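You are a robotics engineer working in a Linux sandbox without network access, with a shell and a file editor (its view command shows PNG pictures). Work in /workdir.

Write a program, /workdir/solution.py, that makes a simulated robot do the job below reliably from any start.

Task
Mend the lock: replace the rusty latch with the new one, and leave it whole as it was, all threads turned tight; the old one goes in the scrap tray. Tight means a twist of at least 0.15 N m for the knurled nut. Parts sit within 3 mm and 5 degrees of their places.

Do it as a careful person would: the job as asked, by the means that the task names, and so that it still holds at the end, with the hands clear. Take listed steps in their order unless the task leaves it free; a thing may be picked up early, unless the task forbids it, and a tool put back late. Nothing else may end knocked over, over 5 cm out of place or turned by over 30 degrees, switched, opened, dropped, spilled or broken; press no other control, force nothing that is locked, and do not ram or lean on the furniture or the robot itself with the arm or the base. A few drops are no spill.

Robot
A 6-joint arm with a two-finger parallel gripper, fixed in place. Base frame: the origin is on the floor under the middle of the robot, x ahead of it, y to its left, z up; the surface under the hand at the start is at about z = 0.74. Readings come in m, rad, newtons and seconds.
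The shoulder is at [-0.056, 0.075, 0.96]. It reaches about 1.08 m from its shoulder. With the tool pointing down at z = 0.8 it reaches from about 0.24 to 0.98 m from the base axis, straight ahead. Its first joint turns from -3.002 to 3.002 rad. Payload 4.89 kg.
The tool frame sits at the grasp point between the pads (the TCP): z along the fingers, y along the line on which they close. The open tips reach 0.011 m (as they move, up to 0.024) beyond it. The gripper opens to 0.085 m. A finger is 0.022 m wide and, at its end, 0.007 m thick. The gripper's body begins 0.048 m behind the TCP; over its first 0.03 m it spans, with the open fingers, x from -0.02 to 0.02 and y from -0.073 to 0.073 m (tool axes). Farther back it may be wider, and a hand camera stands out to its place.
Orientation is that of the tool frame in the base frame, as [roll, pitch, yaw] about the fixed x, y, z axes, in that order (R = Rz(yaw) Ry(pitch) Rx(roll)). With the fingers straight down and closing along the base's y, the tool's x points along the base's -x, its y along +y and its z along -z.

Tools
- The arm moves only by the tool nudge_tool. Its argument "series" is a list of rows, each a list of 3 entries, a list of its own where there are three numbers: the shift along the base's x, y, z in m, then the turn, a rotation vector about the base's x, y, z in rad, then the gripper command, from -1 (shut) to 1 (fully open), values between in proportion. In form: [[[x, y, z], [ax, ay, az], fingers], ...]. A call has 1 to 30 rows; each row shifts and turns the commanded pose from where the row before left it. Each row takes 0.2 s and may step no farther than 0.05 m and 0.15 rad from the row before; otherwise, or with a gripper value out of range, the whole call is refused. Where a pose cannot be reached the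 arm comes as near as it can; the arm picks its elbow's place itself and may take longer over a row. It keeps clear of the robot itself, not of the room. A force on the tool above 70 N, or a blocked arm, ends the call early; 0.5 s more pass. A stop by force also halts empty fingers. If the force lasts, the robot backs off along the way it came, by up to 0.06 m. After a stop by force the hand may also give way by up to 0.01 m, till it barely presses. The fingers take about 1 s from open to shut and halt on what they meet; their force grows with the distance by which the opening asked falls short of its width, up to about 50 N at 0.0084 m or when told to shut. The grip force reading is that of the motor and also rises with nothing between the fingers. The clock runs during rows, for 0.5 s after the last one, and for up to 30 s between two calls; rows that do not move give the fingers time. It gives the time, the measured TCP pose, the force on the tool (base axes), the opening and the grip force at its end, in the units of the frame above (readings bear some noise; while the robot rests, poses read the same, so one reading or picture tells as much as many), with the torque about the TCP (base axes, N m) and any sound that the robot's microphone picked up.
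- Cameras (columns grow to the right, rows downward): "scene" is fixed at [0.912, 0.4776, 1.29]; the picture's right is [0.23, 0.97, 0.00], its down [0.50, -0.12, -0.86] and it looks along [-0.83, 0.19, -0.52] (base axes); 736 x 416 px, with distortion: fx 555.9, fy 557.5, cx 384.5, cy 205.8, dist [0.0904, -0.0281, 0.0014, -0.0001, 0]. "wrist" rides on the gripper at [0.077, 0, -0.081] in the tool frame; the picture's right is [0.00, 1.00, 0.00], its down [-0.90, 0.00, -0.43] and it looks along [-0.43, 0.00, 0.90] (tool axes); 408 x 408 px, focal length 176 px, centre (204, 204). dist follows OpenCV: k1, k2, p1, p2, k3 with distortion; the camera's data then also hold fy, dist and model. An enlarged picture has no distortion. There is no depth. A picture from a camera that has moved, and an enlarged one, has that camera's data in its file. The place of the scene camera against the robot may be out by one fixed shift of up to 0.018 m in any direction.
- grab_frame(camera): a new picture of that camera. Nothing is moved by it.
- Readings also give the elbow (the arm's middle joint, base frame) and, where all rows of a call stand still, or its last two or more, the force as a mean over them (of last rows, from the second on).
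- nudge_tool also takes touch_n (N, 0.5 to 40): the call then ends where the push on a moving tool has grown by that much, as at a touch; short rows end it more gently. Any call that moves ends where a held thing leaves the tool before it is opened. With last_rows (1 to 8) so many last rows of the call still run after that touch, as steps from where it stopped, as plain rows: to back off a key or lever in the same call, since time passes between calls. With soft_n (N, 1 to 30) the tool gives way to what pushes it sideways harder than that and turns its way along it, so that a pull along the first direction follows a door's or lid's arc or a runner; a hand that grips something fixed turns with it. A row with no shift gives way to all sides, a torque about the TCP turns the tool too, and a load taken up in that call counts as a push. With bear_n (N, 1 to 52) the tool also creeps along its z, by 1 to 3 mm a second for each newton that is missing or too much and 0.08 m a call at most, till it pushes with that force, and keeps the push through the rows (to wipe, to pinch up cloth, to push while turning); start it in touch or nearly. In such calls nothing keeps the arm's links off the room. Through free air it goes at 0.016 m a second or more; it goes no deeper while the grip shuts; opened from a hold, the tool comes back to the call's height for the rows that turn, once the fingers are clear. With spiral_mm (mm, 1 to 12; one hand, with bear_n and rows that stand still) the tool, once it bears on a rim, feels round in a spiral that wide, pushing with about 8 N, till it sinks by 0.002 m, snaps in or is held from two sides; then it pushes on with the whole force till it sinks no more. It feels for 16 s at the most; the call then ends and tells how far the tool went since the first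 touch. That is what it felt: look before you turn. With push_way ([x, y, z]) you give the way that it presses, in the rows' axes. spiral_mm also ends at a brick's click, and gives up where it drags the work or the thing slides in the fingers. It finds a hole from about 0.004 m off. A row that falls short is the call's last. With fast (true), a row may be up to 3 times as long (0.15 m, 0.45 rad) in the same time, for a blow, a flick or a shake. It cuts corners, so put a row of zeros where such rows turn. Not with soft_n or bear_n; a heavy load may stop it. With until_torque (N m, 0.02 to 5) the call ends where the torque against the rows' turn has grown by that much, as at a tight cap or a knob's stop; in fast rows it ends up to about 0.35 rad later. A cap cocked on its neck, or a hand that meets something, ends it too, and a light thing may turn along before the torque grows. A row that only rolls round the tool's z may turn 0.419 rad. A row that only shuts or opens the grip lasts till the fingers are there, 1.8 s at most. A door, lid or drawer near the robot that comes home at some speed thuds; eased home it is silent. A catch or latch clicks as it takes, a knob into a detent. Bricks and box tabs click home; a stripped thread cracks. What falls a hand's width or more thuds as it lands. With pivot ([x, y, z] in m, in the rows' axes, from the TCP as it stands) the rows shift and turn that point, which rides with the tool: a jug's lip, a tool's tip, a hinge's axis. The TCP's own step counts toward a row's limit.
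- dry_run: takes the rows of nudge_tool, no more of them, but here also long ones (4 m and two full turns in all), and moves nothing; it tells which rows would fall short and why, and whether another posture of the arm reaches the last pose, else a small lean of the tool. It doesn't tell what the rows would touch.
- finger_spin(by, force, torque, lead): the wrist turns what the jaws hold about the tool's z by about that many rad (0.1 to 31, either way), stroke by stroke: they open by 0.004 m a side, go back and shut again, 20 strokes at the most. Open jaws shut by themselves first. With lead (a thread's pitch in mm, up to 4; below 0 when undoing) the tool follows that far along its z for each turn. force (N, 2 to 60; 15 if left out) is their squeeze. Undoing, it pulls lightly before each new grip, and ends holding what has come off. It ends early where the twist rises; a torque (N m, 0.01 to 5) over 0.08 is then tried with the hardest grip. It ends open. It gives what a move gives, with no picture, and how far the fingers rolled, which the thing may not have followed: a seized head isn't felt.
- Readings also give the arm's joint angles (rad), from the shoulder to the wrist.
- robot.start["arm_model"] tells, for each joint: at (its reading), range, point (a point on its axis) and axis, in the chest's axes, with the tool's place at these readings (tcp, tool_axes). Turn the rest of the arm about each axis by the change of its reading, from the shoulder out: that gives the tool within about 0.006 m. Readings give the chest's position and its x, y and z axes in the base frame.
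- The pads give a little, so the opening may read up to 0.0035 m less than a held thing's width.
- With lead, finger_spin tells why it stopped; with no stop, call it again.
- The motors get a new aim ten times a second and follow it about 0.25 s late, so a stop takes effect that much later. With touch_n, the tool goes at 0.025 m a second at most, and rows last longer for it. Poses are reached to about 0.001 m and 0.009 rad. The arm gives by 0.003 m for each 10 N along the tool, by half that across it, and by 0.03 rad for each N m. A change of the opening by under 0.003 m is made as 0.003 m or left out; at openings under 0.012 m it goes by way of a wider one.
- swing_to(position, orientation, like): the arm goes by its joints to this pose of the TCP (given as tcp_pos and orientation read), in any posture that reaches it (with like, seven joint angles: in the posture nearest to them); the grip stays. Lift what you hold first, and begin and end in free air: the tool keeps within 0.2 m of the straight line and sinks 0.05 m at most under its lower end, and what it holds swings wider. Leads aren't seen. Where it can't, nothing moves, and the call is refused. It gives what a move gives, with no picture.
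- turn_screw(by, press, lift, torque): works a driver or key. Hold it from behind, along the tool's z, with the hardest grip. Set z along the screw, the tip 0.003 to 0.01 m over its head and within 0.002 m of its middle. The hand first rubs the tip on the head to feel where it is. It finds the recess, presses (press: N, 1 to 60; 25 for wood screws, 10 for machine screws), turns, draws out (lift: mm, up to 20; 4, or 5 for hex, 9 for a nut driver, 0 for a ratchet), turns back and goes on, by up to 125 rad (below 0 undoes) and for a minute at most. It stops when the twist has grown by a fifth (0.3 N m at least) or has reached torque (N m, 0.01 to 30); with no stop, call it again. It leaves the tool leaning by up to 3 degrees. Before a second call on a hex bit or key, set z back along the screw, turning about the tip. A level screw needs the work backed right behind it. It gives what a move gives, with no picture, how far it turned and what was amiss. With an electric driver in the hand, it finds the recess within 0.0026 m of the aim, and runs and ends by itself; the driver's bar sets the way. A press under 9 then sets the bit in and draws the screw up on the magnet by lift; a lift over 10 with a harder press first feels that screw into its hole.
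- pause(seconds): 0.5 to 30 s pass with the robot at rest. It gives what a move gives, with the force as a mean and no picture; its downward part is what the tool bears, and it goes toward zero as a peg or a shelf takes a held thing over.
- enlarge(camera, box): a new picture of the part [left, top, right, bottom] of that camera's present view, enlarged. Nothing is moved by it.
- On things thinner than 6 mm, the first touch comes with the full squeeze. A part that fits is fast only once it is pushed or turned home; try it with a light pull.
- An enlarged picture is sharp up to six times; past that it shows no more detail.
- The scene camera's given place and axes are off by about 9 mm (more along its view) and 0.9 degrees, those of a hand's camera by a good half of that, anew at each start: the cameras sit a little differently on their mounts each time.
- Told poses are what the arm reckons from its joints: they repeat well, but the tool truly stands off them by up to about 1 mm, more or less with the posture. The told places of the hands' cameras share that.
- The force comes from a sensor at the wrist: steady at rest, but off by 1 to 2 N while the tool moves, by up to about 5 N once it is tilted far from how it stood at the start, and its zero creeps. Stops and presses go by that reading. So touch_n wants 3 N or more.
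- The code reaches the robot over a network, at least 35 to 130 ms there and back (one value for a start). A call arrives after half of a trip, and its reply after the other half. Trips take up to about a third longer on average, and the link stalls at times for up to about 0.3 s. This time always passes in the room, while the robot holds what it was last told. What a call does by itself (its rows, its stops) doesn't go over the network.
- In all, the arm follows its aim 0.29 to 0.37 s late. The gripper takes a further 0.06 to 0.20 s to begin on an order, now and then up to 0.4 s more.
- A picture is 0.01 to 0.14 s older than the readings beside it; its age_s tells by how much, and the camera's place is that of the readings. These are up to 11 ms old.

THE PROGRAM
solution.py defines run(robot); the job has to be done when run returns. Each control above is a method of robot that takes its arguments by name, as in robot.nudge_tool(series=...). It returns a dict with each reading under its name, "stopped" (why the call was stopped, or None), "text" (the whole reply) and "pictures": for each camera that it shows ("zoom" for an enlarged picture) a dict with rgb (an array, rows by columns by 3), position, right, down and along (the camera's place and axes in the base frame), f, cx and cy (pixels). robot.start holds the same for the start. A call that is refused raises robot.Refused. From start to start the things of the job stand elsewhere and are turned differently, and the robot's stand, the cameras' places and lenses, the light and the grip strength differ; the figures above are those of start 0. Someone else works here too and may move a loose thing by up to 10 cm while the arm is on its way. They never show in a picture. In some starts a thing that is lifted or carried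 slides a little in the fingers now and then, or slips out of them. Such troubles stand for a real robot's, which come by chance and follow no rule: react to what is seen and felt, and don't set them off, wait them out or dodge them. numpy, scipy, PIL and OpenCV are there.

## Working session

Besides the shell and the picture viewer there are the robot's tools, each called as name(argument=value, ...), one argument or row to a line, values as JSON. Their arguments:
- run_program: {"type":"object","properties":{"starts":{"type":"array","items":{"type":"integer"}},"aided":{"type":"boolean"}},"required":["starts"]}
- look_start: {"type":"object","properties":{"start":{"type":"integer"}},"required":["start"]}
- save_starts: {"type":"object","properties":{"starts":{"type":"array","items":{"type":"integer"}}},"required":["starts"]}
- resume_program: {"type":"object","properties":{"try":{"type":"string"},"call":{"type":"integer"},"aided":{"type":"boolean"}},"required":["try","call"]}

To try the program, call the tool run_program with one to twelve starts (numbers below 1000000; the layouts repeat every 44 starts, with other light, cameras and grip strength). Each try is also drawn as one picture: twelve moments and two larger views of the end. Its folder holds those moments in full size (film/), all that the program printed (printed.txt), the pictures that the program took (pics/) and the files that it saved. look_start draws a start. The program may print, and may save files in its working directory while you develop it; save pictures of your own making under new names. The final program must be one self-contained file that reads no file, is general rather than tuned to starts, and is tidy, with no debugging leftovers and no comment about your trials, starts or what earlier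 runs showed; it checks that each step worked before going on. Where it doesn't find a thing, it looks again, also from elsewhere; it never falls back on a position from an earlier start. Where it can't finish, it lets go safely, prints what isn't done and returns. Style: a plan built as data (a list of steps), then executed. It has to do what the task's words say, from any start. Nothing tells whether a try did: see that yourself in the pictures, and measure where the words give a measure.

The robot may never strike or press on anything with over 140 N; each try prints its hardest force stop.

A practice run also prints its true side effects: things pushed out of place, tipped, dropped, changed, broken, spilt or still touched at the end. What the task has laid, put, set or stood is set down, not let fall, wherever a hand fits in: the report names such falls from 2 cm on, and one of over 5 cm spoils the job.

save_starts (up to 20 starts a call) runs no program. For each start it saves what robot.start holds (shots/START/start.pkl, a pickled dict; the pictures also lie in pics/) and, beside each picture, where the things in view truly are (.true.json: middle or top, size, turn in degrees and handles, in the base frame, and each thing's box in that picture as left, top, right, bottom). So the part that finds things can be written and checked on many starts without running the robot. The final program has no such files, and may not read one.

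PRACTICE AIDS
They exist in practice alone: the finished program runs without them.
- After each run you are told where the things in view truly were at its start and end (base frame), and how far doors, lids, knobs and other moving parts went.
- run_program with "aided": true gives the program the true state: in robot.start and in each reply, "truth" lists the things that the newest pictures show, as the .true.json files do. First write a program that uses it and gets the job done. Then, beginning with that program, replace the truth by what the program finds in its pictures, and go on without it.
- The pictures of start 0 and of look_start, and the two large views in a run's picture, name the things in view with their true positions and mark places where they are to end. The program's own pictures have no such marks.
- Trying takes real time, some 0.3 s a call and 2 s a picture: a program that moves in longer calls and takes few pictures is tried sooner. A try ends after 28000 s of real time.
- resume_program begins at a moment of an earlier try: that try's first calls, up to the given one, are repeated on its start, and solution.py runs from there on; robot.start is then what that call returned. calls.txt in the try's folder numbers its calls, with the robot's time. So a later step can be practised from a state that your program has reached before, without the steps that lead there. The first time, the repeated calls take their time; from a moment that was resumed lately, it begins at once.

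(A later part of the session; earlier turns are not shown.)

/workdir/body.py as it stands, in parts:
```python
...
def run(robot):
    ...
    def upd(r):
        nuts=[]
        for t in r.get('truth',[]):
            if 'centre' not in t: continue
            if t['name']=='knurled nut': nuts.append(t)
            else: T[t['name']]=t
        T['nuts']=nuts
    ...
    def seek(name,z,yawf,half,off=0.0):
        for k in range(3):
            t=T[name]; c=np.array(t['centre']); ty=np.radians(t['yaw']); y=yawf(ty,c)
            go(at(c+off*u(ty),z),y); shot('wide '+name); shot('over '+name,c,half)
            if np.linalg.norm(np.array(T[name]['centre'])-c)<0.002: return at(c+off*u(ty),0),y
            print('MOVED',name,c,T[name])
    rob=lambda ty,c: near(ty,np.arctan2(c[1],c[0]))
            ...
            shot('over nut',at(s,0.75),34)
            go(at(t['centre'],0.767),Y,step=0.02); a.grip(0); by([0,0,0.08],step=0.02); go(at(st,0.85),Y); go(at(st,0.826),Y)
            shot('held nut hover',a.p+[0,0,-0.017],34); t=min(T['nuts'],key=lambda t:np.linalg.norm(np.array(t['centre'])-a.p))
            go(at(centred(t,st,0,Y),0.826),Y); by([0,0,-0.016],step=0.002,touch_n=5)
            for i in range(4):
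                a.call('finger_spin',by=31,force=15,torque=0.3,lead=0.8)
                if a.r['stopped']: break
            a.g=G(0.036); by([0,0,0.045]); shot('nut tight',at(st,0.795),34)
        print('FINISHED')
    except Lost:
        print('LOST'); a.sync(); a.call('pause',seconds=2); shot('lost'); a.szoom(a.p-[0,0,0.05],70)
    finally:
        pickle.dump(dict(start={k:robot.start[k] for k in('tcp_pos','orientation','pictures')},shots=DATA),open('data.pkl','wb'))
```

run_program(
  starts=[0,3,8,14,21,26,29,30,34,37,38,39],
  aided=true,
)

```text
start 0: the program crashed; ended at 3 s after 2 calls; force stops 0; side effects: none; picture: runs/013_start0/film.png
truly, at the start (base frame, m): new latch middle [0.25, 0.624, 0.748], turned -95.0 degrees; lock cover middle [0.405, 0.7, 0.794], turned 0.0 degrees; knurled nut middle [0.358, 0.672, 0.791], turned 0.0 degrees; knurled nut middle [0.449, 0.697, 0.791], turned 0.0 degrees; rusty latch middle [0.426, 0.719, 0.769], turned 0.0 degrees; scrap tray top [0.054, 0.583, 0.744], turned -46.0 degrees; scrap tray middle [0.054, 0.583, 0.751], turned -46.0 degrees
truly, at the end (base frame, m): new latch middle [0.25, 0.624, 0.748], turned -95.0 degrees; lock cover middle [0.405, 0.7, 0.794], turned 0.0 degrees; knurled nut middle [0.358, 0.672, 0.791], turned 0.0 degrees; knurled nut middle [0.449, 0.697, 0.791], turned 0.0 degrees; rusty latch middle [0.426, 0.719, 0.769], turned 0.0 degrees; scrap tray top [0.054, 0.583, 0.744], turned -46.0 degrees; shank middle [0.603, 0.69, 0.779], turned 0.0 degrees; leather sole middle [0.655, 0.799, 0.779], turned 0.0 degrees; parts board middle [0.655, 0.74, 0.767], turned 0.0 degrees; leaflet middle [0.186, 0.936, 0.873], turned 20.0 degrees; cork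 filler middle [0.709, 0.691, 0.762], turned 0.0 degrees; scrap tray middle [0.054, 0.583, 0.751], turned -46.0 degrees; toe plate middle [0.769, 0.691, 0.762], turned 0.0 degrees
go t 2.6 p [0.3877, 0.6755, 0.9291] e [ 0.2 -0.2 -0.9] [-3.  0. -1.] F [0.2, 0.1, -0.5] T [-0.01, 0.02, -0.01] w 0.0852 0.1 j -0.005
Traceback (most recent call last):
  File "solution.py", line 105, in run
    if dy==0 and z>0.9: shot('wide lock')
                        ~~~~^^^^^^^^^^^^^
  File "solution.py", line 63, in shot
    if P is None: r=robot.grab_frame(camera='wrist'); a.truth(r); p=r['pictures']['wrist']
                                                      ~~~~~~~^^^
  File "solution.py", line 46, in truth
    print('      ',[(t['name'][:5],t['centre'],t['yaw'],t['tilt']) for t in r.get('truth',[]) if t['name'] in s.names])
                                   ~^^^^^^^^^^
KeyError: 'centre'

start 3: the program crashed; ended at 3 s after 2 calls; force stops 0; side effects: none; picture: runs/013_start3/film.png
truly, at the start (base frame, m): new latch middle [0.1, 0.555, 0.748], turned -13.0 degrees; lock cover middle [0.455, 0.65, 0.794], turned 0.0 degrees; knurled nut middle [0.408, 0.622, 0.791], turned 0.0 degrees; knurled nut middle [0.499, 0.647, 0.791], turned 0.0 degrees; rusty latch middle [0.476, 0.669, 0.769], turned 0.0 degrees; scrap tray top [0.269, 0.604, 0.744], turned -125.0 degrees
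truly, at the end (base frame, m): new latch middle [0.1, 0.555, 0.748], turned -13.0 degrees; lock cover middle [0.455, 0.65, 0.794], turned 0.0 degrees; knurled nut middle [0.408, 0.622, 0.791], turned 0.0 degrees; knurled nut middle [0.499, 0.647, 0.791], turned 0.0 degrees; rusty latch middle [0.476, 0.669, 0.769], turned 0.0 degrees; scrap tray top [0.269, 0.604, 0.744], turned -125.0 degrees; scrap tray middle [0.269, 0.604, 0.751], turned -125.0 degrees; shank middle [0.653, 0.64, 0.779], turned 0.0 degrees; leaflet middle [0.33, 0.857, 0.873], turned 2.0 degrees; leather sole middle [0.705, 0.749, 0.779], turned 0.0 degrees; parts board middle [0.705, 0.69, 0.767], turned 0.0 degrees
go t 3.3 p [0.4354, 0.6268, 0.9299] e [-0.  -0.5 -0.1] [-3.  2. -0.] F [-0.4, -0.2, -0.1] T [0.03, -0.05, 0.0] w 0.0851 0.0 j -0.014
Traceback (most recent call last):
  File "solution.py", line 105, in run
    if dy==0 and z>0.9: shot('wide lock')
                        ~~~~^^^^^^^^^^^^^
  File "solution.py", line 63, in shot
    if P is None: r=robot.grab_frame(camera='wrist'); a.truth(r); p=r['pictures']['wrist']
                                                      ~~~~~~~^^^
  File "solution.py", line 46, in truth
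    print('      ',[(t['name'][:5],t['centre'],t['yaw'],t['tilt']) for t in r.get('truth',[]) if t['name'] in s.names])
                                   ~^^^^^^^^^^
KeyError: 'centre'

start 8: the program crashed; ended at 3 s after 2 calls; force stops 0; side effects: none; picture: runs/013_start8/film.png
truly, at the start (base frame, m): new latch middle [0.253, 0.832, 0.748], turned -114.0 degrees; lock cover middle [0.405, 0.8, 0.794], turned 0.0 degrees; knurled nut middle [0.358, 0.772, 0.791], turned 0.0 degrees; knurled nut middle [0.449, 0.797, 0.791], turned 0.0 degrees; scrap tray top [0.249, 0.706, 0.744], turned -178.0 degrees; scrap tray middle [0.249, 0.706, 0.751], turned -178.0 degrees
truly, at the end (base frame, m): new latch middle [0.253, 0.832, 0.748], turned -114.0 degrees; lock cover middle [0.405, 0.8, 0.794], turned 0.0 degrees; knurled nut middle [0.358, 0.772, 0.791], turned 0.0 degrees; knurled nut middle [0.449, 0.797, 0.791], turned 0.0 degrees; rusty latch middle [0.426, 0.819, 0.769], turned 0.0 degrees; scrap tray top [0.249, 0.706, 0.744], turned -178.0 degrees; scrap tray middle [0.249, 0.706, 0.751], turned -178.0 degrees; shank middle [0.603, 0.79, 0.779], turned 0.0 degrees; leather sole middle [0.655, 0.899, 0.779], turned 0.0 degrees; parts board middle [0.655, 0.84, 0.767], turned 0.0 degrees; cork filler middle [0.709, 0.791, 0.762], turned 0.0 degrees; leaflet middle [0.14, 1.073, 0.873], turned 11.0 degrees; toe plate middle [0.769, 0.791, 0.762], turned 0.0 degrees
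go t 2.8 p [0.3891, 0.7751, 0.9287] e [ 0.3  0.4 -1.3] [-1.  1.  3.] F [-0.2, 0.1, -0.4] T [-0.01, -0.06, 0.01] w 0.0851 0.2 j 0.005
Traceback (most recent call last):
  File "solution.py", line 105, in run
    if dy==0 and z>0.9: shot('wide lock')
                        ~~~~^^^^^^^^^^^^^
  File "solution.py", line 63, in shot
    if P is None: r=robot.grab_frame(camera='wrist'); a.truth(r); p=r['pictures']['wrist']
                                                      ~~~~~~~^^^
  File "solution.py", line 46, in truth
    print('      ',[(t['name'][:5],t['centre'],t['yaw'],t['tilt']) for t in r.get('truth',[]) if t['name'] in s.names])
                                   ~^^^^^^^^^^
KeyError: 'centre'

start 14: the program crashed; ended at 3 s after 2 calls; force stops 0; side effects: none; picture: runs/013_start14/film.png
truly, at the start (base frame, m): new latch middle [0.338, 0.776, 0.748], turned 56.0 degrees; lock cover middle [0.455, 0.65, 0.794], turned 0.0 degrees; knurled nut middle [0.408, 0.622, 0.791], turned 0.0 degrees; knurled nut middle [0.499, 0.647, 0.791], turned 0.0 degrees; rusty latch middle [0.476, 0.669, 0.769], turned 0.0 degrees; scrap tray top [0.168, 0.649, 0.744], turned -130.0 degrees; scrap tray middle [0.168, 0.649, 0.751], turned -130.0 degrees
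truly, at the end (base frame, m): new latch middle [0.338, 0.776, 0.748], turned 56.0 degrees; lock cover middle [0.455, 0.65, 0.794], turned 0.0 degrees; knurled nut middle [0.408, 0.622, 0.791], turned 0.0 degrees; knurled nut middle [0.499, 0.647, 0.791], turned 0.0 degrees; rusty latch middle [0.476, 0.669, 0.769], turned 0.0 degrees; scrap tray top [0.168, 0.649, 0.744], turned -130.0 degrees; shank middle [0.653, 0.64, 0.779], turned 0.0 degrees; scrap tray middle [0.168, 0.649, 0.751], turned -130.0 degrees; leather sole middle [0.705, 0.749, 0.779], turned 0.0 degrees; parts board middle [0.705, 0.69, 0.767], turned 0.0 degrees; leaflet middle [0.156, 0.949, 0.873], turned 0.0 degrees
go t 3.2 p [0.4361, 0.627, 0.9294] e [ 0.7 -0.3 -0.6] [-3.  0. -1.] F [-0.8, 0.3, -0.8] T [-0.05, -0.1, 0.02] w 0.085 0.1 j -0.012
Traceback (most recent call last):
  File "solution.py", line 105, in run
    if dy==0 and z>0.9: shot('wide lock')
                        ~~~~^^^^^^^^^^^^^
  File "solution.py", line 63, in shot
    if P is None: r=robot.grab_frame(camera='wrist'); a.truth(r); p=r['pictures']['wrist']
                                                      ~~~~~~~^^^
  File "solution.py", line 46, in truth
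    print('      ',[(t['name'][:5],t['centre'],t['yaw'],t['tilt']) for t in r.get('truth',[]) if t['name'] in s.names])
                                   ~^^^^^^^^^^
KeyError: 'centre'

start 21: the program crashed; ended at 4 s after 2 calls; force stops 0; side effects: none; picture: runs/013_start21/film.png
truly, at the start (base frame, m): new latch middle [0.114, 0.624, 0.748], turned 174.0 degrees; lock cover middle [0.455, 0.7, 0.794], turned 0.0 degrees; knurled nut middle [0.408, 0.672, 0.791], turned 0.0 degrees; knurled nut middle [0.499, 0.697, 0.791], turned 0.0 degrees; rusty latch middle [0.476, 0.719, 0.769], turned 0.0 degrees; scrap tray top [0.288, 0.555, 0.744], turned -79.0 degrees; scrap tray middle [0.288, 0.555, 0.751], turned -79.0 degrees; folded blue shorts middle [-0.285, 0.837, 0.764], turned 1.0 degrees; folded blue shorts middle [-0.288, 0.83, 0.748], turned -1.0 degrees
truly, at the end (base frame, m): new latch middle [0.114, 0.624, 0.748], turned 174.0 degrees; lock cover middle [0.455, 0.7, 0.794], turned 0.0 degrees; knurled nut middle [0.408, 0.672, 0.791], turned 0.0 degrees; knurled nut middle [0.499, 0.697, 0.791], turned 0.0 degrees; rusty latch middle [0.476, 0.719, 0.769], turned 0.0 degrees; scrap tray top [0.288, 0.555, 0.744], turned -79.0 degrees; scrap tray middle [0.288, 0.555, 0.751], turned -79.0 degrees; leaflet middle [0.295, 0.921, 0.873], turned -10.0 degrees; leather sole middle [0.705, 0.799, 0.779], turned 0.0 degrees; parts board middle [0.705, 0.74, 0.767], turned 0.0 degrees; cork filler middle [0.759, 0.691, 0.762], turned 0.0 degrees; toe plate middle [0.819, 0.691, 0.762], turned 0.0 degrees
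go t 3.5 p [0.4364, 0.6759, 0.9303] e [ 0.2 -0.7  0.3] [ 1. -2.  3.] F [-0.4, -0.4, 0.0] T [0.04, -0.05, 0.01] w 0.0851 0.1 j -0.009
Traceback (most recent call last):
  File "solution.py", line 105, in run
    if dy==0 and z>0.9: shot('wide lock')
                        ~~~~^^^^^^^^^^^^^
  File "solution.py", line 63, in shot
    if P is None: r=robot.grab_frame(camera='wrist'); a.truth(r); p=r['pictures']['wrist']
                                                      ~~~~~~~^^^
  File "solution.py", line 46, in truth
    print('      ',[(t['name'][:5],t['centre'],t['yaw'],t['tilt']) for t in r.get('truth',[]) if t['name'] in s.names])
                                   ~^^^^^^^^^^
KeyError: 'centre'

start 26: the program crashed; ended at 4 s after 2 calls; force stops 0; side effects: none; picture: runs/013_start26/film.png
truly, at the start (base frame, m): new latch middle [0.119, 0.666, 0.748], turned 101.0 degrees; lock cover middle [0.405, 0.8, 0.794], turned 0.0 degrees; knurled nut middle [0.358, 0.772, 0.791], turned 0.0 degrees; knurled nut middle [0.449, 0.797, 0.791], turned 0.0 degrees; rusty latch middle [0.426, 0.819, 0.769], turned 0.0 degrees; scrap tray top [0.166, 0.843, 0.744], turned 121.0 degrees
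truly, at the end (base frame, m): new latch middle [0.119, 0.666, 0.748], turned 101.0 degrees; lock cover middle [0.405, 0.8, 0.794], turned 0.0 degrees; knurled nut middle [0.358, 0.772, 0.791], turned 0.0 degrees; knurled nut middle [0.449, 0.797, 0.791], turned 0.0 degrees; rusty latch middle [0.426, 0.819, 0.769], turned 0.0 degrees; scrap tray top [0.166, 0.843, 0.744], turned 121.0 degrees; shank middle [0.603, 0.79, 0.779], turned 0.0 degrees; scrap tray middle [0.166, 0.843, 0.751], turned 121.0 degrees; leaflet middle [0.323, 1.081, 0.873], turned 2.0 degrees; leather sole middle [0.655, 0.899, 0.779], turned 0.0 degrees; parts board middle [0.655, 0.84, 0.767], turned 0.0 degrees; cork filler middle [0.709, 0.791, 0.762], turned 0.0 degrees; toe plate middle [0.769, 0.791, 0.762], turned 0.0 degrees
go t 3.8 p [0.3876, 0.7746, 0.9289] e [-1.2 -0.1 -1.1] [-2.  2.  3.] F [0.0, -0.2, 0.0] T [0.04, -0.01, -0.01] w 0.0851 0.1 j 0.007
Traceback (most recent call last):
  File "solution.py", line 105, in run
    if dy==0 and z>0.9: shot('wide lock')
                        ~~~~^^^^^^^^^^^^^
  File "solution.py", line 63, in shot
    if P is None: r=robot.grab_frame(camera='wrist'); a.truth(r); p=r['pictures']['wrist']
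                                                      ~~~~~~~^^^
  File "solution.py", line 46, in truth
    print('      ',[(t['name'][:5],t['centre'],t['yaw'],t['tilt']) for t in r.get('truth',[]) if t['name'] in s.names])
                                   ~^^^^^^^^^^
KeyError: 'centre'

start 29: the program crashed; ended at 4 s after 2 calls; force stops 0; side effects: none; picture: runs/013_start29/film.png
truly, at the start (base frame, m): new latch middle [0.28, 0.793, 0.748], turned 17.0 degrees; lock cover middle [0.455, 0.8, 0.794], turned 0.0 degrees; knurled nut middle [0.408, 0.772, 0.791], turned 0.0 degrees; knurled nut middle [0.499, 0.797, 0.791], turned 0.0 degrees; rusty latch middle [0.476, 0.819, 0.769], turned 0.0 degrees; scrap tray top [0.11, 0.835, 0.744], turned 0.0 degrees
truly, at the end (base frame, m): new latch middle [0.28, 0.793, 0.748], turned 17.0 degrees; lock cover middle [0.455, 0.8, 0.794], turned 0.0 degrees; knurled nut middle [0.408, 0.772, 0.791], turned 0.0 degrees; knurled nut middle [0.499, 0.797, 0.791], turned 0.0 degrees; rusty latch middle [0.476, 0.819, 0.769], turned 0.0 degrees; scrap tray top [0.11, 0.835, 0.744], turned 0.0 degrees; shank middle [0.653, 0.79, 0.779], turned 0.0 degrees; leather sole middle [0.705, 0.899, 0.779], turned 0.0 degrees; parts board middle [0.705, 0.84, 0.767], turned 0.0 degrees; cork filler middle [0.759, 0.791, 0.762], turned 0.0 degrees; scrap tray middle [0.11, 0.835, 0.751], turned 0.0 degrees; leaflet middle [0.199, 1.068, 0.873], turned -5.0 degrees; toe plate middle [0.819, 0.791, 0.762], turned 0.0 degrees
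go t 3.5 p [0.4374, 0.7752, 0.9293] e [-0.2 -0.3 -0.7] [ 0.  4. -1.] F [0.2, -0.1, -0.8] T [0.01, 0.04, 0.0] w 0.0851 0.1 j 0.009
Traceback (most recent call last):
  File "solution.py", line 105, in run
    if dy==0 and z>0.9: shot('wide lock')
                        ~~~~^^^^^^^^^^^^^
  File "solution.py", line 63, in shot
    if P is None: r=robot.grab_frame(camera='wrist'); a.truth(r); p=r['pictures']['wrist']
                                                      ~~~~~~~^^^
  File "solution.py", line 46, in truth
    print('      ',[(t['name'][:5],t['centre'],t['yaw'],t['tilt']) for t in r.get('truth',[]) if t['name'] in s.names])
                                   ~^^^^^^^^^^
KeyError: 'centre'

start 30: the program crashed; ended at 3 s after 2 calls; force stops 0; side effects: none; picture: runs/013_start30/film.png
truly, at the start (base frame, m): new latch middle [0.198, 0.712, 0.748], turned -143.0 degrees; lock cover middle [0.505, 0.7, 0.794], turned 0.0 degrees; knurled nut middle [0.458, 0.672, 0.791], turned 0.0 degrees; knurled nut middle [0.549, 0.697, 0.791], turned 0.0 degrees; rusty latch middle [0.526, 0.719, 0.769], turned 0.0 degrees; scrap tray top [0.358, 0.582, 0.744], turned 98.0 degrees
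truly, at the end (base frame, m): new latch middle [0.198, 0.712, 0.748], turned -143.0 degrees; lock cover middle [0.505, 0.7, 0.794], turned 0.0 degrees; knurled nut middle [0.458, 0.672, 0.791], turned 0.0 degrees; knurled nut middle [0.549, 0.697, 0.791], turned 0.0 degrees; rusty latch middle [0.526, 0.719, 0.769], turned 0.0 degrees; scrap tray top [0.358, 0.582, 0.744], turned 98.0 degrees; scrap tray middle [0.358, 0.582, 0.751], turned 98.0 degrees; shank middle [0.703, 0.69, 0.779], turned 0.0 degrees; leather sole middle [0.755, 0.799, 0.779], turned 0.0 degrees; parts board middle [0.755, 0.74, 0.767], turned 0.0 degrees; leaflet middle [0.241, 0.918, 0.873], turned -4.0 degrees; cork filler middle [0.809, 0.691, 0.762], turned 0.0 degrees; toe plate middle [0.869, 0.691, 0.762], turned 0.0 degrees
go t 3.3 p [0.4846, 0.6783, 0.9287] e [-0.5  0.8 -1.3] [-0.  1.  3.] F [0.2, 0.1, -0.3] T [0.01, 0.02, -0.01] w 0.0852 0.0 j -0.005
Traceback (most recent call last):
  File "solution.py", line 105, in run
    if dy==0 and z>0.9: shot('wide lock')
                        ~~~~^^^^^^^^^^^^^
  File "solution.py", line 63, in shot
    if P is None: r=robot.grab_frame(camera='wrist'); a.truth(r); p=r['pictures']['wrist']
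                                                      ~~~~~~~^^^
  File "solution.py", line 46, in truth
    print('      ',[(t['name'][:5],t['centre'],t['yaw'],t['tilt']) for t in r.get('truth',[]) if t['name'] in s.names])
                                   ~^^^^^^^^^^
KeyError: 'centre'

start 34: the program crashed; ended at 2 s after 2 calls; force stops 0; side effects: none; picture: runs/013_start34/film.png
truly, at the start (base frame, m): new latch middle [0.415, 0.485, 0.748], turned 11.0 degrees; lock cover middle [0.711, 0.209, 0.794], turned -45.0 degrees; knurled nut middle [0.658, 0.222, 0.791], turned -45.0 degrees; knurled nut middle [0.74, 0.175, 0.791], turned -45.0 degrees; rusty latch middle [0.739, 0.208, 0.769], turned -45.0 degrees; scrap tray top [0.497, 0.214, 0.744], turned -161.0 degrees; scrap tray middle [0.497, 0.214, 0.751], turned -161.0 degrees; leaflet middle [0.711, 0.494, 0.873], turned -48.0 degrees; shank middle [0.843, 0.062, 0.779], turned -45.0 degrees
truly, at the end (base frame, m): lock cover middle [0.711, 0.209, 0.794], turned -45.0 degrees; knurled nut middle [0.658, 0.222, 0.791], turned -45.0 degrees; knurled nut middle [0.74, 0.175, 0.791], turned -45.0 degrees; rusty latch middle [0.739, 0.208, 0.769], turned -45.0 degrees; scrap tray top [0.497, 0.214, 0.744], turned -161.0 degrees; scrap tray middle [0.497, 0.214, 0.751], turned -161.0 degrees; shank middle [0.843, 0.062, 0.779], turned -45.0 degrees; leaflet middle [0.711, 0.494, 0.873], turned -48.0 degrees; leather sole middle [0.957, 0.102, 0.779], turned -45.0 degrees; parts board middle [0.916, 0.06, 0.767], turned -45.0 degrees; cork filler middle [0.919, -0.012, 0.762], turned -45.0 degrees; toe plate middle [0.961, -0.055, 0.762], turned -45.0 degrees
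go t 1.8 p [0.6817, 0.2034, 0.9294] e [ 0.2 -0.1 -0.6] [1. 3. 3.] F [0.7, -0.3, -0.1] T [0.03, 0.07, 0.0] w 0.0852 0.0 j -0.079
Traceback (most recent call last):
  File "solution.py", line 105, in run
    if dy==0 and z>0.9: shot('wide lock')
                        ~~~~^^^^^^^^^^^^^
  File "solution.py", line 63, in shot
    if P is None: r=robot.grab_frame(camera='wrist'); a.truth(r); p=r['pictures']['wrist']
                                                      ~~~~~~~^^^
  File "solution.py", line 46, in truth
    print('      ',[(t['name'][:5],t['centre'],t['yaw'],t['tilt']) for t in r.get('truth',[]) if t['name'] in s.names])
                                   ~^^^^^^^^^^
KeyError: 'centre'

start 37: the program crashed; ended at 3 s after 2 calls; force stops 0; side effects: none; picture: runs/013_start37/film.png
truly, at the start (base frame, m): new latch middle [0.112, 0.609, 0.748], turned 47.0 degrees; lock cover middle [0.505, 0.65, 0.794], turned 0.0 degrees; knurled nut middle [0.458, 0.622, 0.791], turned 0.0 degrees; knurled nut middle [0.549, 0.647, 0.791], turned 0.0 degrees; rusty latch middle [0.526, 0.669, 0.769], turned 0.0 degrees; scrap tray top [0.331, 0.6, 0.744], turned 76.0 degrees
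truly, at the end (base frame, m): new latch middle [0.112, 0.609, 0.748], turned 47.0 degrees; lock cover middle [0.505, 0.65, 0.794], turned 0.0 degrees; knurled nut middle [0.458, 0.622, 0.791], turned 0.0 degrees; knurled nut middle [0.549, 0.647, 0.791], turned 0.0 degrees; rusty latch middle [0.526, 0.669, 0.769], turned 0.0 degrees; scrap tray top [0.331, 0.6, 0.744], turned 76.0 degrees; scrap tray middle [0.331, 0.6, 0.751], turned 76.0 degrees; shank middle [0.703, 0.64, 0.779], turned 0.0 degrees; leaflet middle [0.374, 0.889, 0.873], turned 5.0 degrees; leather sole middle [0.755, 0.749, 0.779], turned 0.0 degrees; parts board middle [0.755, 0.69, 0.767], turned 0.0 degrees; cork filler middle [0.809, 0.641, 0.762], turned 0.0 degrees; toe plate middle [0.869, 0.641, 0.762], turned 0.0 degrees
go t 3.2 p [0.484, 0.6283, 0.9299] e [-0.3  0.  -0.1] [ 1.  1. -3.] F [-0.1, 0.2, -0.2] T [-0.01, -0.01, -0.01] w 0.0852 0.1 j -0.009
Traceback (most recent call last):
  File "solution.py", line 105, in run
    if dy==0 and z>0.9: shot('wide lock')
                        ~~~~^^^^^^^^^^^^^
  File "solution.py", line 63, in shot
    if P is None: r=robot.grab_frame(camera='wrist'); a.truth(r); p=r['pictures']['wrist']
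                                                      ~~~~~~~^^^
  File "solution.py", line 46, in truth
    print('      ',[(t['name'][:5],t['centre'],t['yaw'],t['tilt']) for t in r.get('truth',[]) if t['name'] in s.names])
                                   ~^^^^^^^^^^
KeyError: 'centre'

start 38: the program crashed; ended at 3 s after 2 calls; force stops 0; side effects: none; picture: runs/013_start38/film.png
truly, at the start (base frame, m): new latch middle [0.246, 0.573, 0.748], turned -177.0 degrees; lock cover middle [0.455, 0.7, 0.794], turned 0.0 degrees; knurled nut middle [0.408, 0.672, 0.791], turned 0.0 degrees; knurled nut middle [0.499, 0.697, 0.791], turned 0.0 degrees; rusty latch middle [0.476, 0.719, 0.769], turned 0.0 degrees; scrap tray top [0.258, 0.72, 0.744], turned -165.0 degrees; scrap tray middle [0.258, 0.72, 0.751], turned -165.0 degrees
truly, at the end (base frame, m): new latch middle [0.246, 0.573, 0.748], turned -177.0 degrees; lock cover middle [0.455, 0.7, 0.794], turned 0.0 degrees; knurled nut middle [0.408, 0.672, 0.791], turned 0.0 degrees; knurled nut middle [0.499, 0.697, 0.791], turned 0.0 degrees; rusty latch middle [0.476, 0.719, 0.769], turned 0.0 degrees; scrap tray top [0.258, 0.72, 0.744], turned -165.0 degrees; scrap tray middle [0.258, 0.72, 0.751], turned -165.0 degrees; shank middle [0.653, 0.69, 0.779], turned 0.0 degrees; leather sole middle [0.705, 0.799, 0.779], turned 0.0 degrees; parts board middle [0.705, 0.74, 0.767], turned 0.0 degrees; cork filler middle [0.759, 0.691, 0.762], turned 0.0 degrees; leaflet middle [0.176, 0.919, 0.873], turned -2.0 degrees; toe plate middle [0.819, 0.691, 0.762], turned 0.0 degrees
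go t 2.7 p [0.4362, 0.6771, 0.9304] e [-0.   0.5  0.4] [ 1. -2. -3.] F [-0.1, -0.3, 0.0] T [0.01, 0.0, 0.0] w 0.0853 0.0 j -0.002
Traceback (most recent call last):
  File "solution.py", line 105, in run
    if dy==0 and z>0.9: shot('wide lock')
                        ~~~~^^^^^^^^^^^^^
  File "solution.py", line 63, in shot
    if P is None: r=robot.grab_frame(camera='wrist'); a.truth(r); p=r['pictures']['wrist']
                                                      ~~~~~~~^^^
  File "solution.py", line 46, in truth
    print('      ',[(t['name'][:5],t['centre'],t['yaw'],t['tilt']) for t in r.get('truth',[]) if t['name'] in s.names])
                                   ~^^^^^^^^^^
KeyError: 'centre'

start 39: the program crashed; ended at 4 s after 2 calls; force stops 0; side effects: none; picture: runs/013_start39/film.png
truly, at the start (base frame, m): new latch middle [0.778, 0.497, 0.748], turned -133.0 degrees; lock cover middle [0.817, 0.315, 0.794], turned -45.0 degrees; knurled nut middle [0.764, 0.328, 0.791], turned -45.0 degrees; knurled nut middle [0.846, 0.282, 0.791], turned -45.0 degrees; rusty latch middle [0.845, 0.314, 0.769], turned -45.0 degrees; scrap tray top [0.485, 0.57, 0.744], turned 29.0 degrees
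truly, at the end (base frame, m): new latch middle [0.778, 0.497, 0.748], turned -133.0 degrees; lock cover middle [0.817, 0.315, 0.794], turned -45.0 degrees; knurled nut middle [0.764, 0.328, 0.791], turned -45.0 degrees; knurled nut middle [0.846, 0.282, 0.791], turned -45.0 degrees; rusty latch middle [0.845, 0.314, 0.769], turned -45.0 degrees; shank middle [0.949, 0.168, 0.779], turned -45.0 degrees; leather sole middle [1.063, 0.208, 0.779], turned -45.0 degrees; parts board middle [1.022, 0.166, 0.767], turned -45.0 degrees; leaflet middle [0.921, 0.624, 0.873], turned -42.0 degrees; cork filler middle [1.025, 0.094, 0.762], turned -45.0 degrees; toe plate middle [1.068, 0.051, 0.762], turned -45.0 degrees; scrap tray middle [0.485, 0.57, 0.751], turned 29.0 degrees
go t 3.7 p [0.7888, 0.3071, 0.9298] e [ 0.7  0.  -0.2] [-2.  2. -4.] F [-0.8, -0.2, 0.9] T [0.02, -0.11, -0.01] w 0.0851 0.0 j -0.035
Traceback (most recent call last):
  File "solution.py", line 105, in run
    if dy==0 and z>0.9: shot('wide lock')
                        ~~~~^^^^^^^^^^^^^
  File "solution.py", line 63, in shot
    if P is None: r=robot.grab_frame(camera='wrist'); a.truth(r); p=r['pictures']['wrist']
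                                                      ~~~~~~~^^^
  File "solution.py", line 46, in truth
    print('      ',[(t['name'][:5],t['centre'],t['yaw'],t['tilt']) for t in r.get('truth',[]) if t['name'] in s.names])
                                   ~^^^^^^^^^^
KeyError: 'centre'
```

```bash
cd /workdir; sed -i "s/if t\['name'\] in s.names\])/if t['name'] in s.names and 'centre' in t])/" lib.py
sed -i "s/            if 'centre' not in t: continue/            if 'top' in t: t=dict(t,centre=t['top'])/" body.py
cat >> lib.py <<'E'
_log=open('log.txt','w'); _print=print
def print(*a): _print(*a,file=_log,flush=True)
E
sed -i "s/print('FINISHED')/_print('FINISHED')/; s/print('LOST')/_print('LOST',a.r['stopped'])/; s/print('MOVED/_print('MOVED/" body.py
cat lib.py body.py > solution.py; cp solution.py aided.py
```

```text
(no output)
```

run_program(
  starts=[21],
  aided=true,
)

```text
start 21: the program ran to its end; ended at 464 s after 85 calls; force stops 0; side effects: none; picture: runs/014_start21/film.png
truly, at the start (base frame, m): new latch middle [0.114, 0.624, 0.748], turned 174.0 degrees; lock cover middle [0.455, 0.7, 0.794], turned 0.0 degrees; knurled nut middle [0.408, 0.672, 0.791], turned 0.0 degrees; knurled nut middle [0.499, 0.697, 0.791], turned 0.0 degrees; rusty latch middle [0.476, 0.719, 0.769], turned 0.0 degrees; scrap tray top [0.288, 0.555, 0.744], turned -79.0 degrees; scrap tray middle [0.288, 0.555, 0.751], turned -79.0 degrees; folded blue shorts middle [-0.285, 0.837, 0.764], turned 1.0 degrees; folded blue shorts middle [-0.288, 0.83, 0.748], turned -1.0 degrees
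truly, at the end (base frame, m): new latch middle [0.13, 0.625, 0.748], turned 175.0 degrees; lock cover middle [0.507, 0.527, 0.752], turned 0.0 degrees; knurled nut middle [0.395, 0.458, 0.746], turned 180.0 degrees; rusty latch middle [0.476, 0.719, 0.769], turned 0.0 degrees; scrap tray top [0.288, 0.555, 0.744], turned -79.0 degrees; scrap tray middle [0.288, 0.555, 0.751], turned -79.0 degrees; leaflet middle [0.295, 0.921, 0.873], turned -10.0 degrees
LOST stopped in row 4: the held thing left the tool; the commanded pose is now the measured one
```

```bash
cd /workdir; R=$(ls -d runs/* | tail -1); ls $R; grep "insert\|IN HAND\|spin\|stopped:" $R/log.txt | sed 's/ T \[.*//' | cut -c1-170
```

```text
calls.txt
data.pkl
film
film.png
log.txt
pics
printed.txt
solution.py
finger_spin t 91.2 p [0.4083, 0.6719, 0.8138] e [0. 0. 0.] [0. 0. 0.] F [0.2, -0.5, -0.3]
finger_spin t 154.0 p [0.4087, 0.6719, 0.8161] e [0. 0. 0.] [0. 0. 0.] F [0.1, 0.3, -0.8]
finger_spin t 200.1 p [0.4079, 0.6721, 0.8219] e [0. 0. 0.] [0. 0. 0.] F [0.3, -0.1, -1.1]
    > stopped: it has come off its thread and is still held
finger_spin t 285.6 p [0.4993, 0.6969, 0.8149] e [0. 0. 0.] [0. 0. 0.] F [0.3, 0.6, -0.4]
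finger_spin t 348.9 p [0.4989, 0.6972, 0.8163] e [0. 0. 0.] [0. 0. 0.] F [0.0, -0.4, -0.6]
finger_spin t 395.3 p [0.4994, 0.6969, 0.822] e [0. 0. 0.] [0. 0. 0.] F [0.8, 0.0, -1.1]
    > stopped: it has come off its thread and is still held
IN HAND {'name': 'rusty latch', 'centre': [0.476, 0.719, 0.769], 'size': [0.111, 0.022, 0.017], 'yaw': 0.0, 'tilt': 0, 'foot_top_z': [0.761, 0.778]} [ 0.1888  0.1641 -0.0
```

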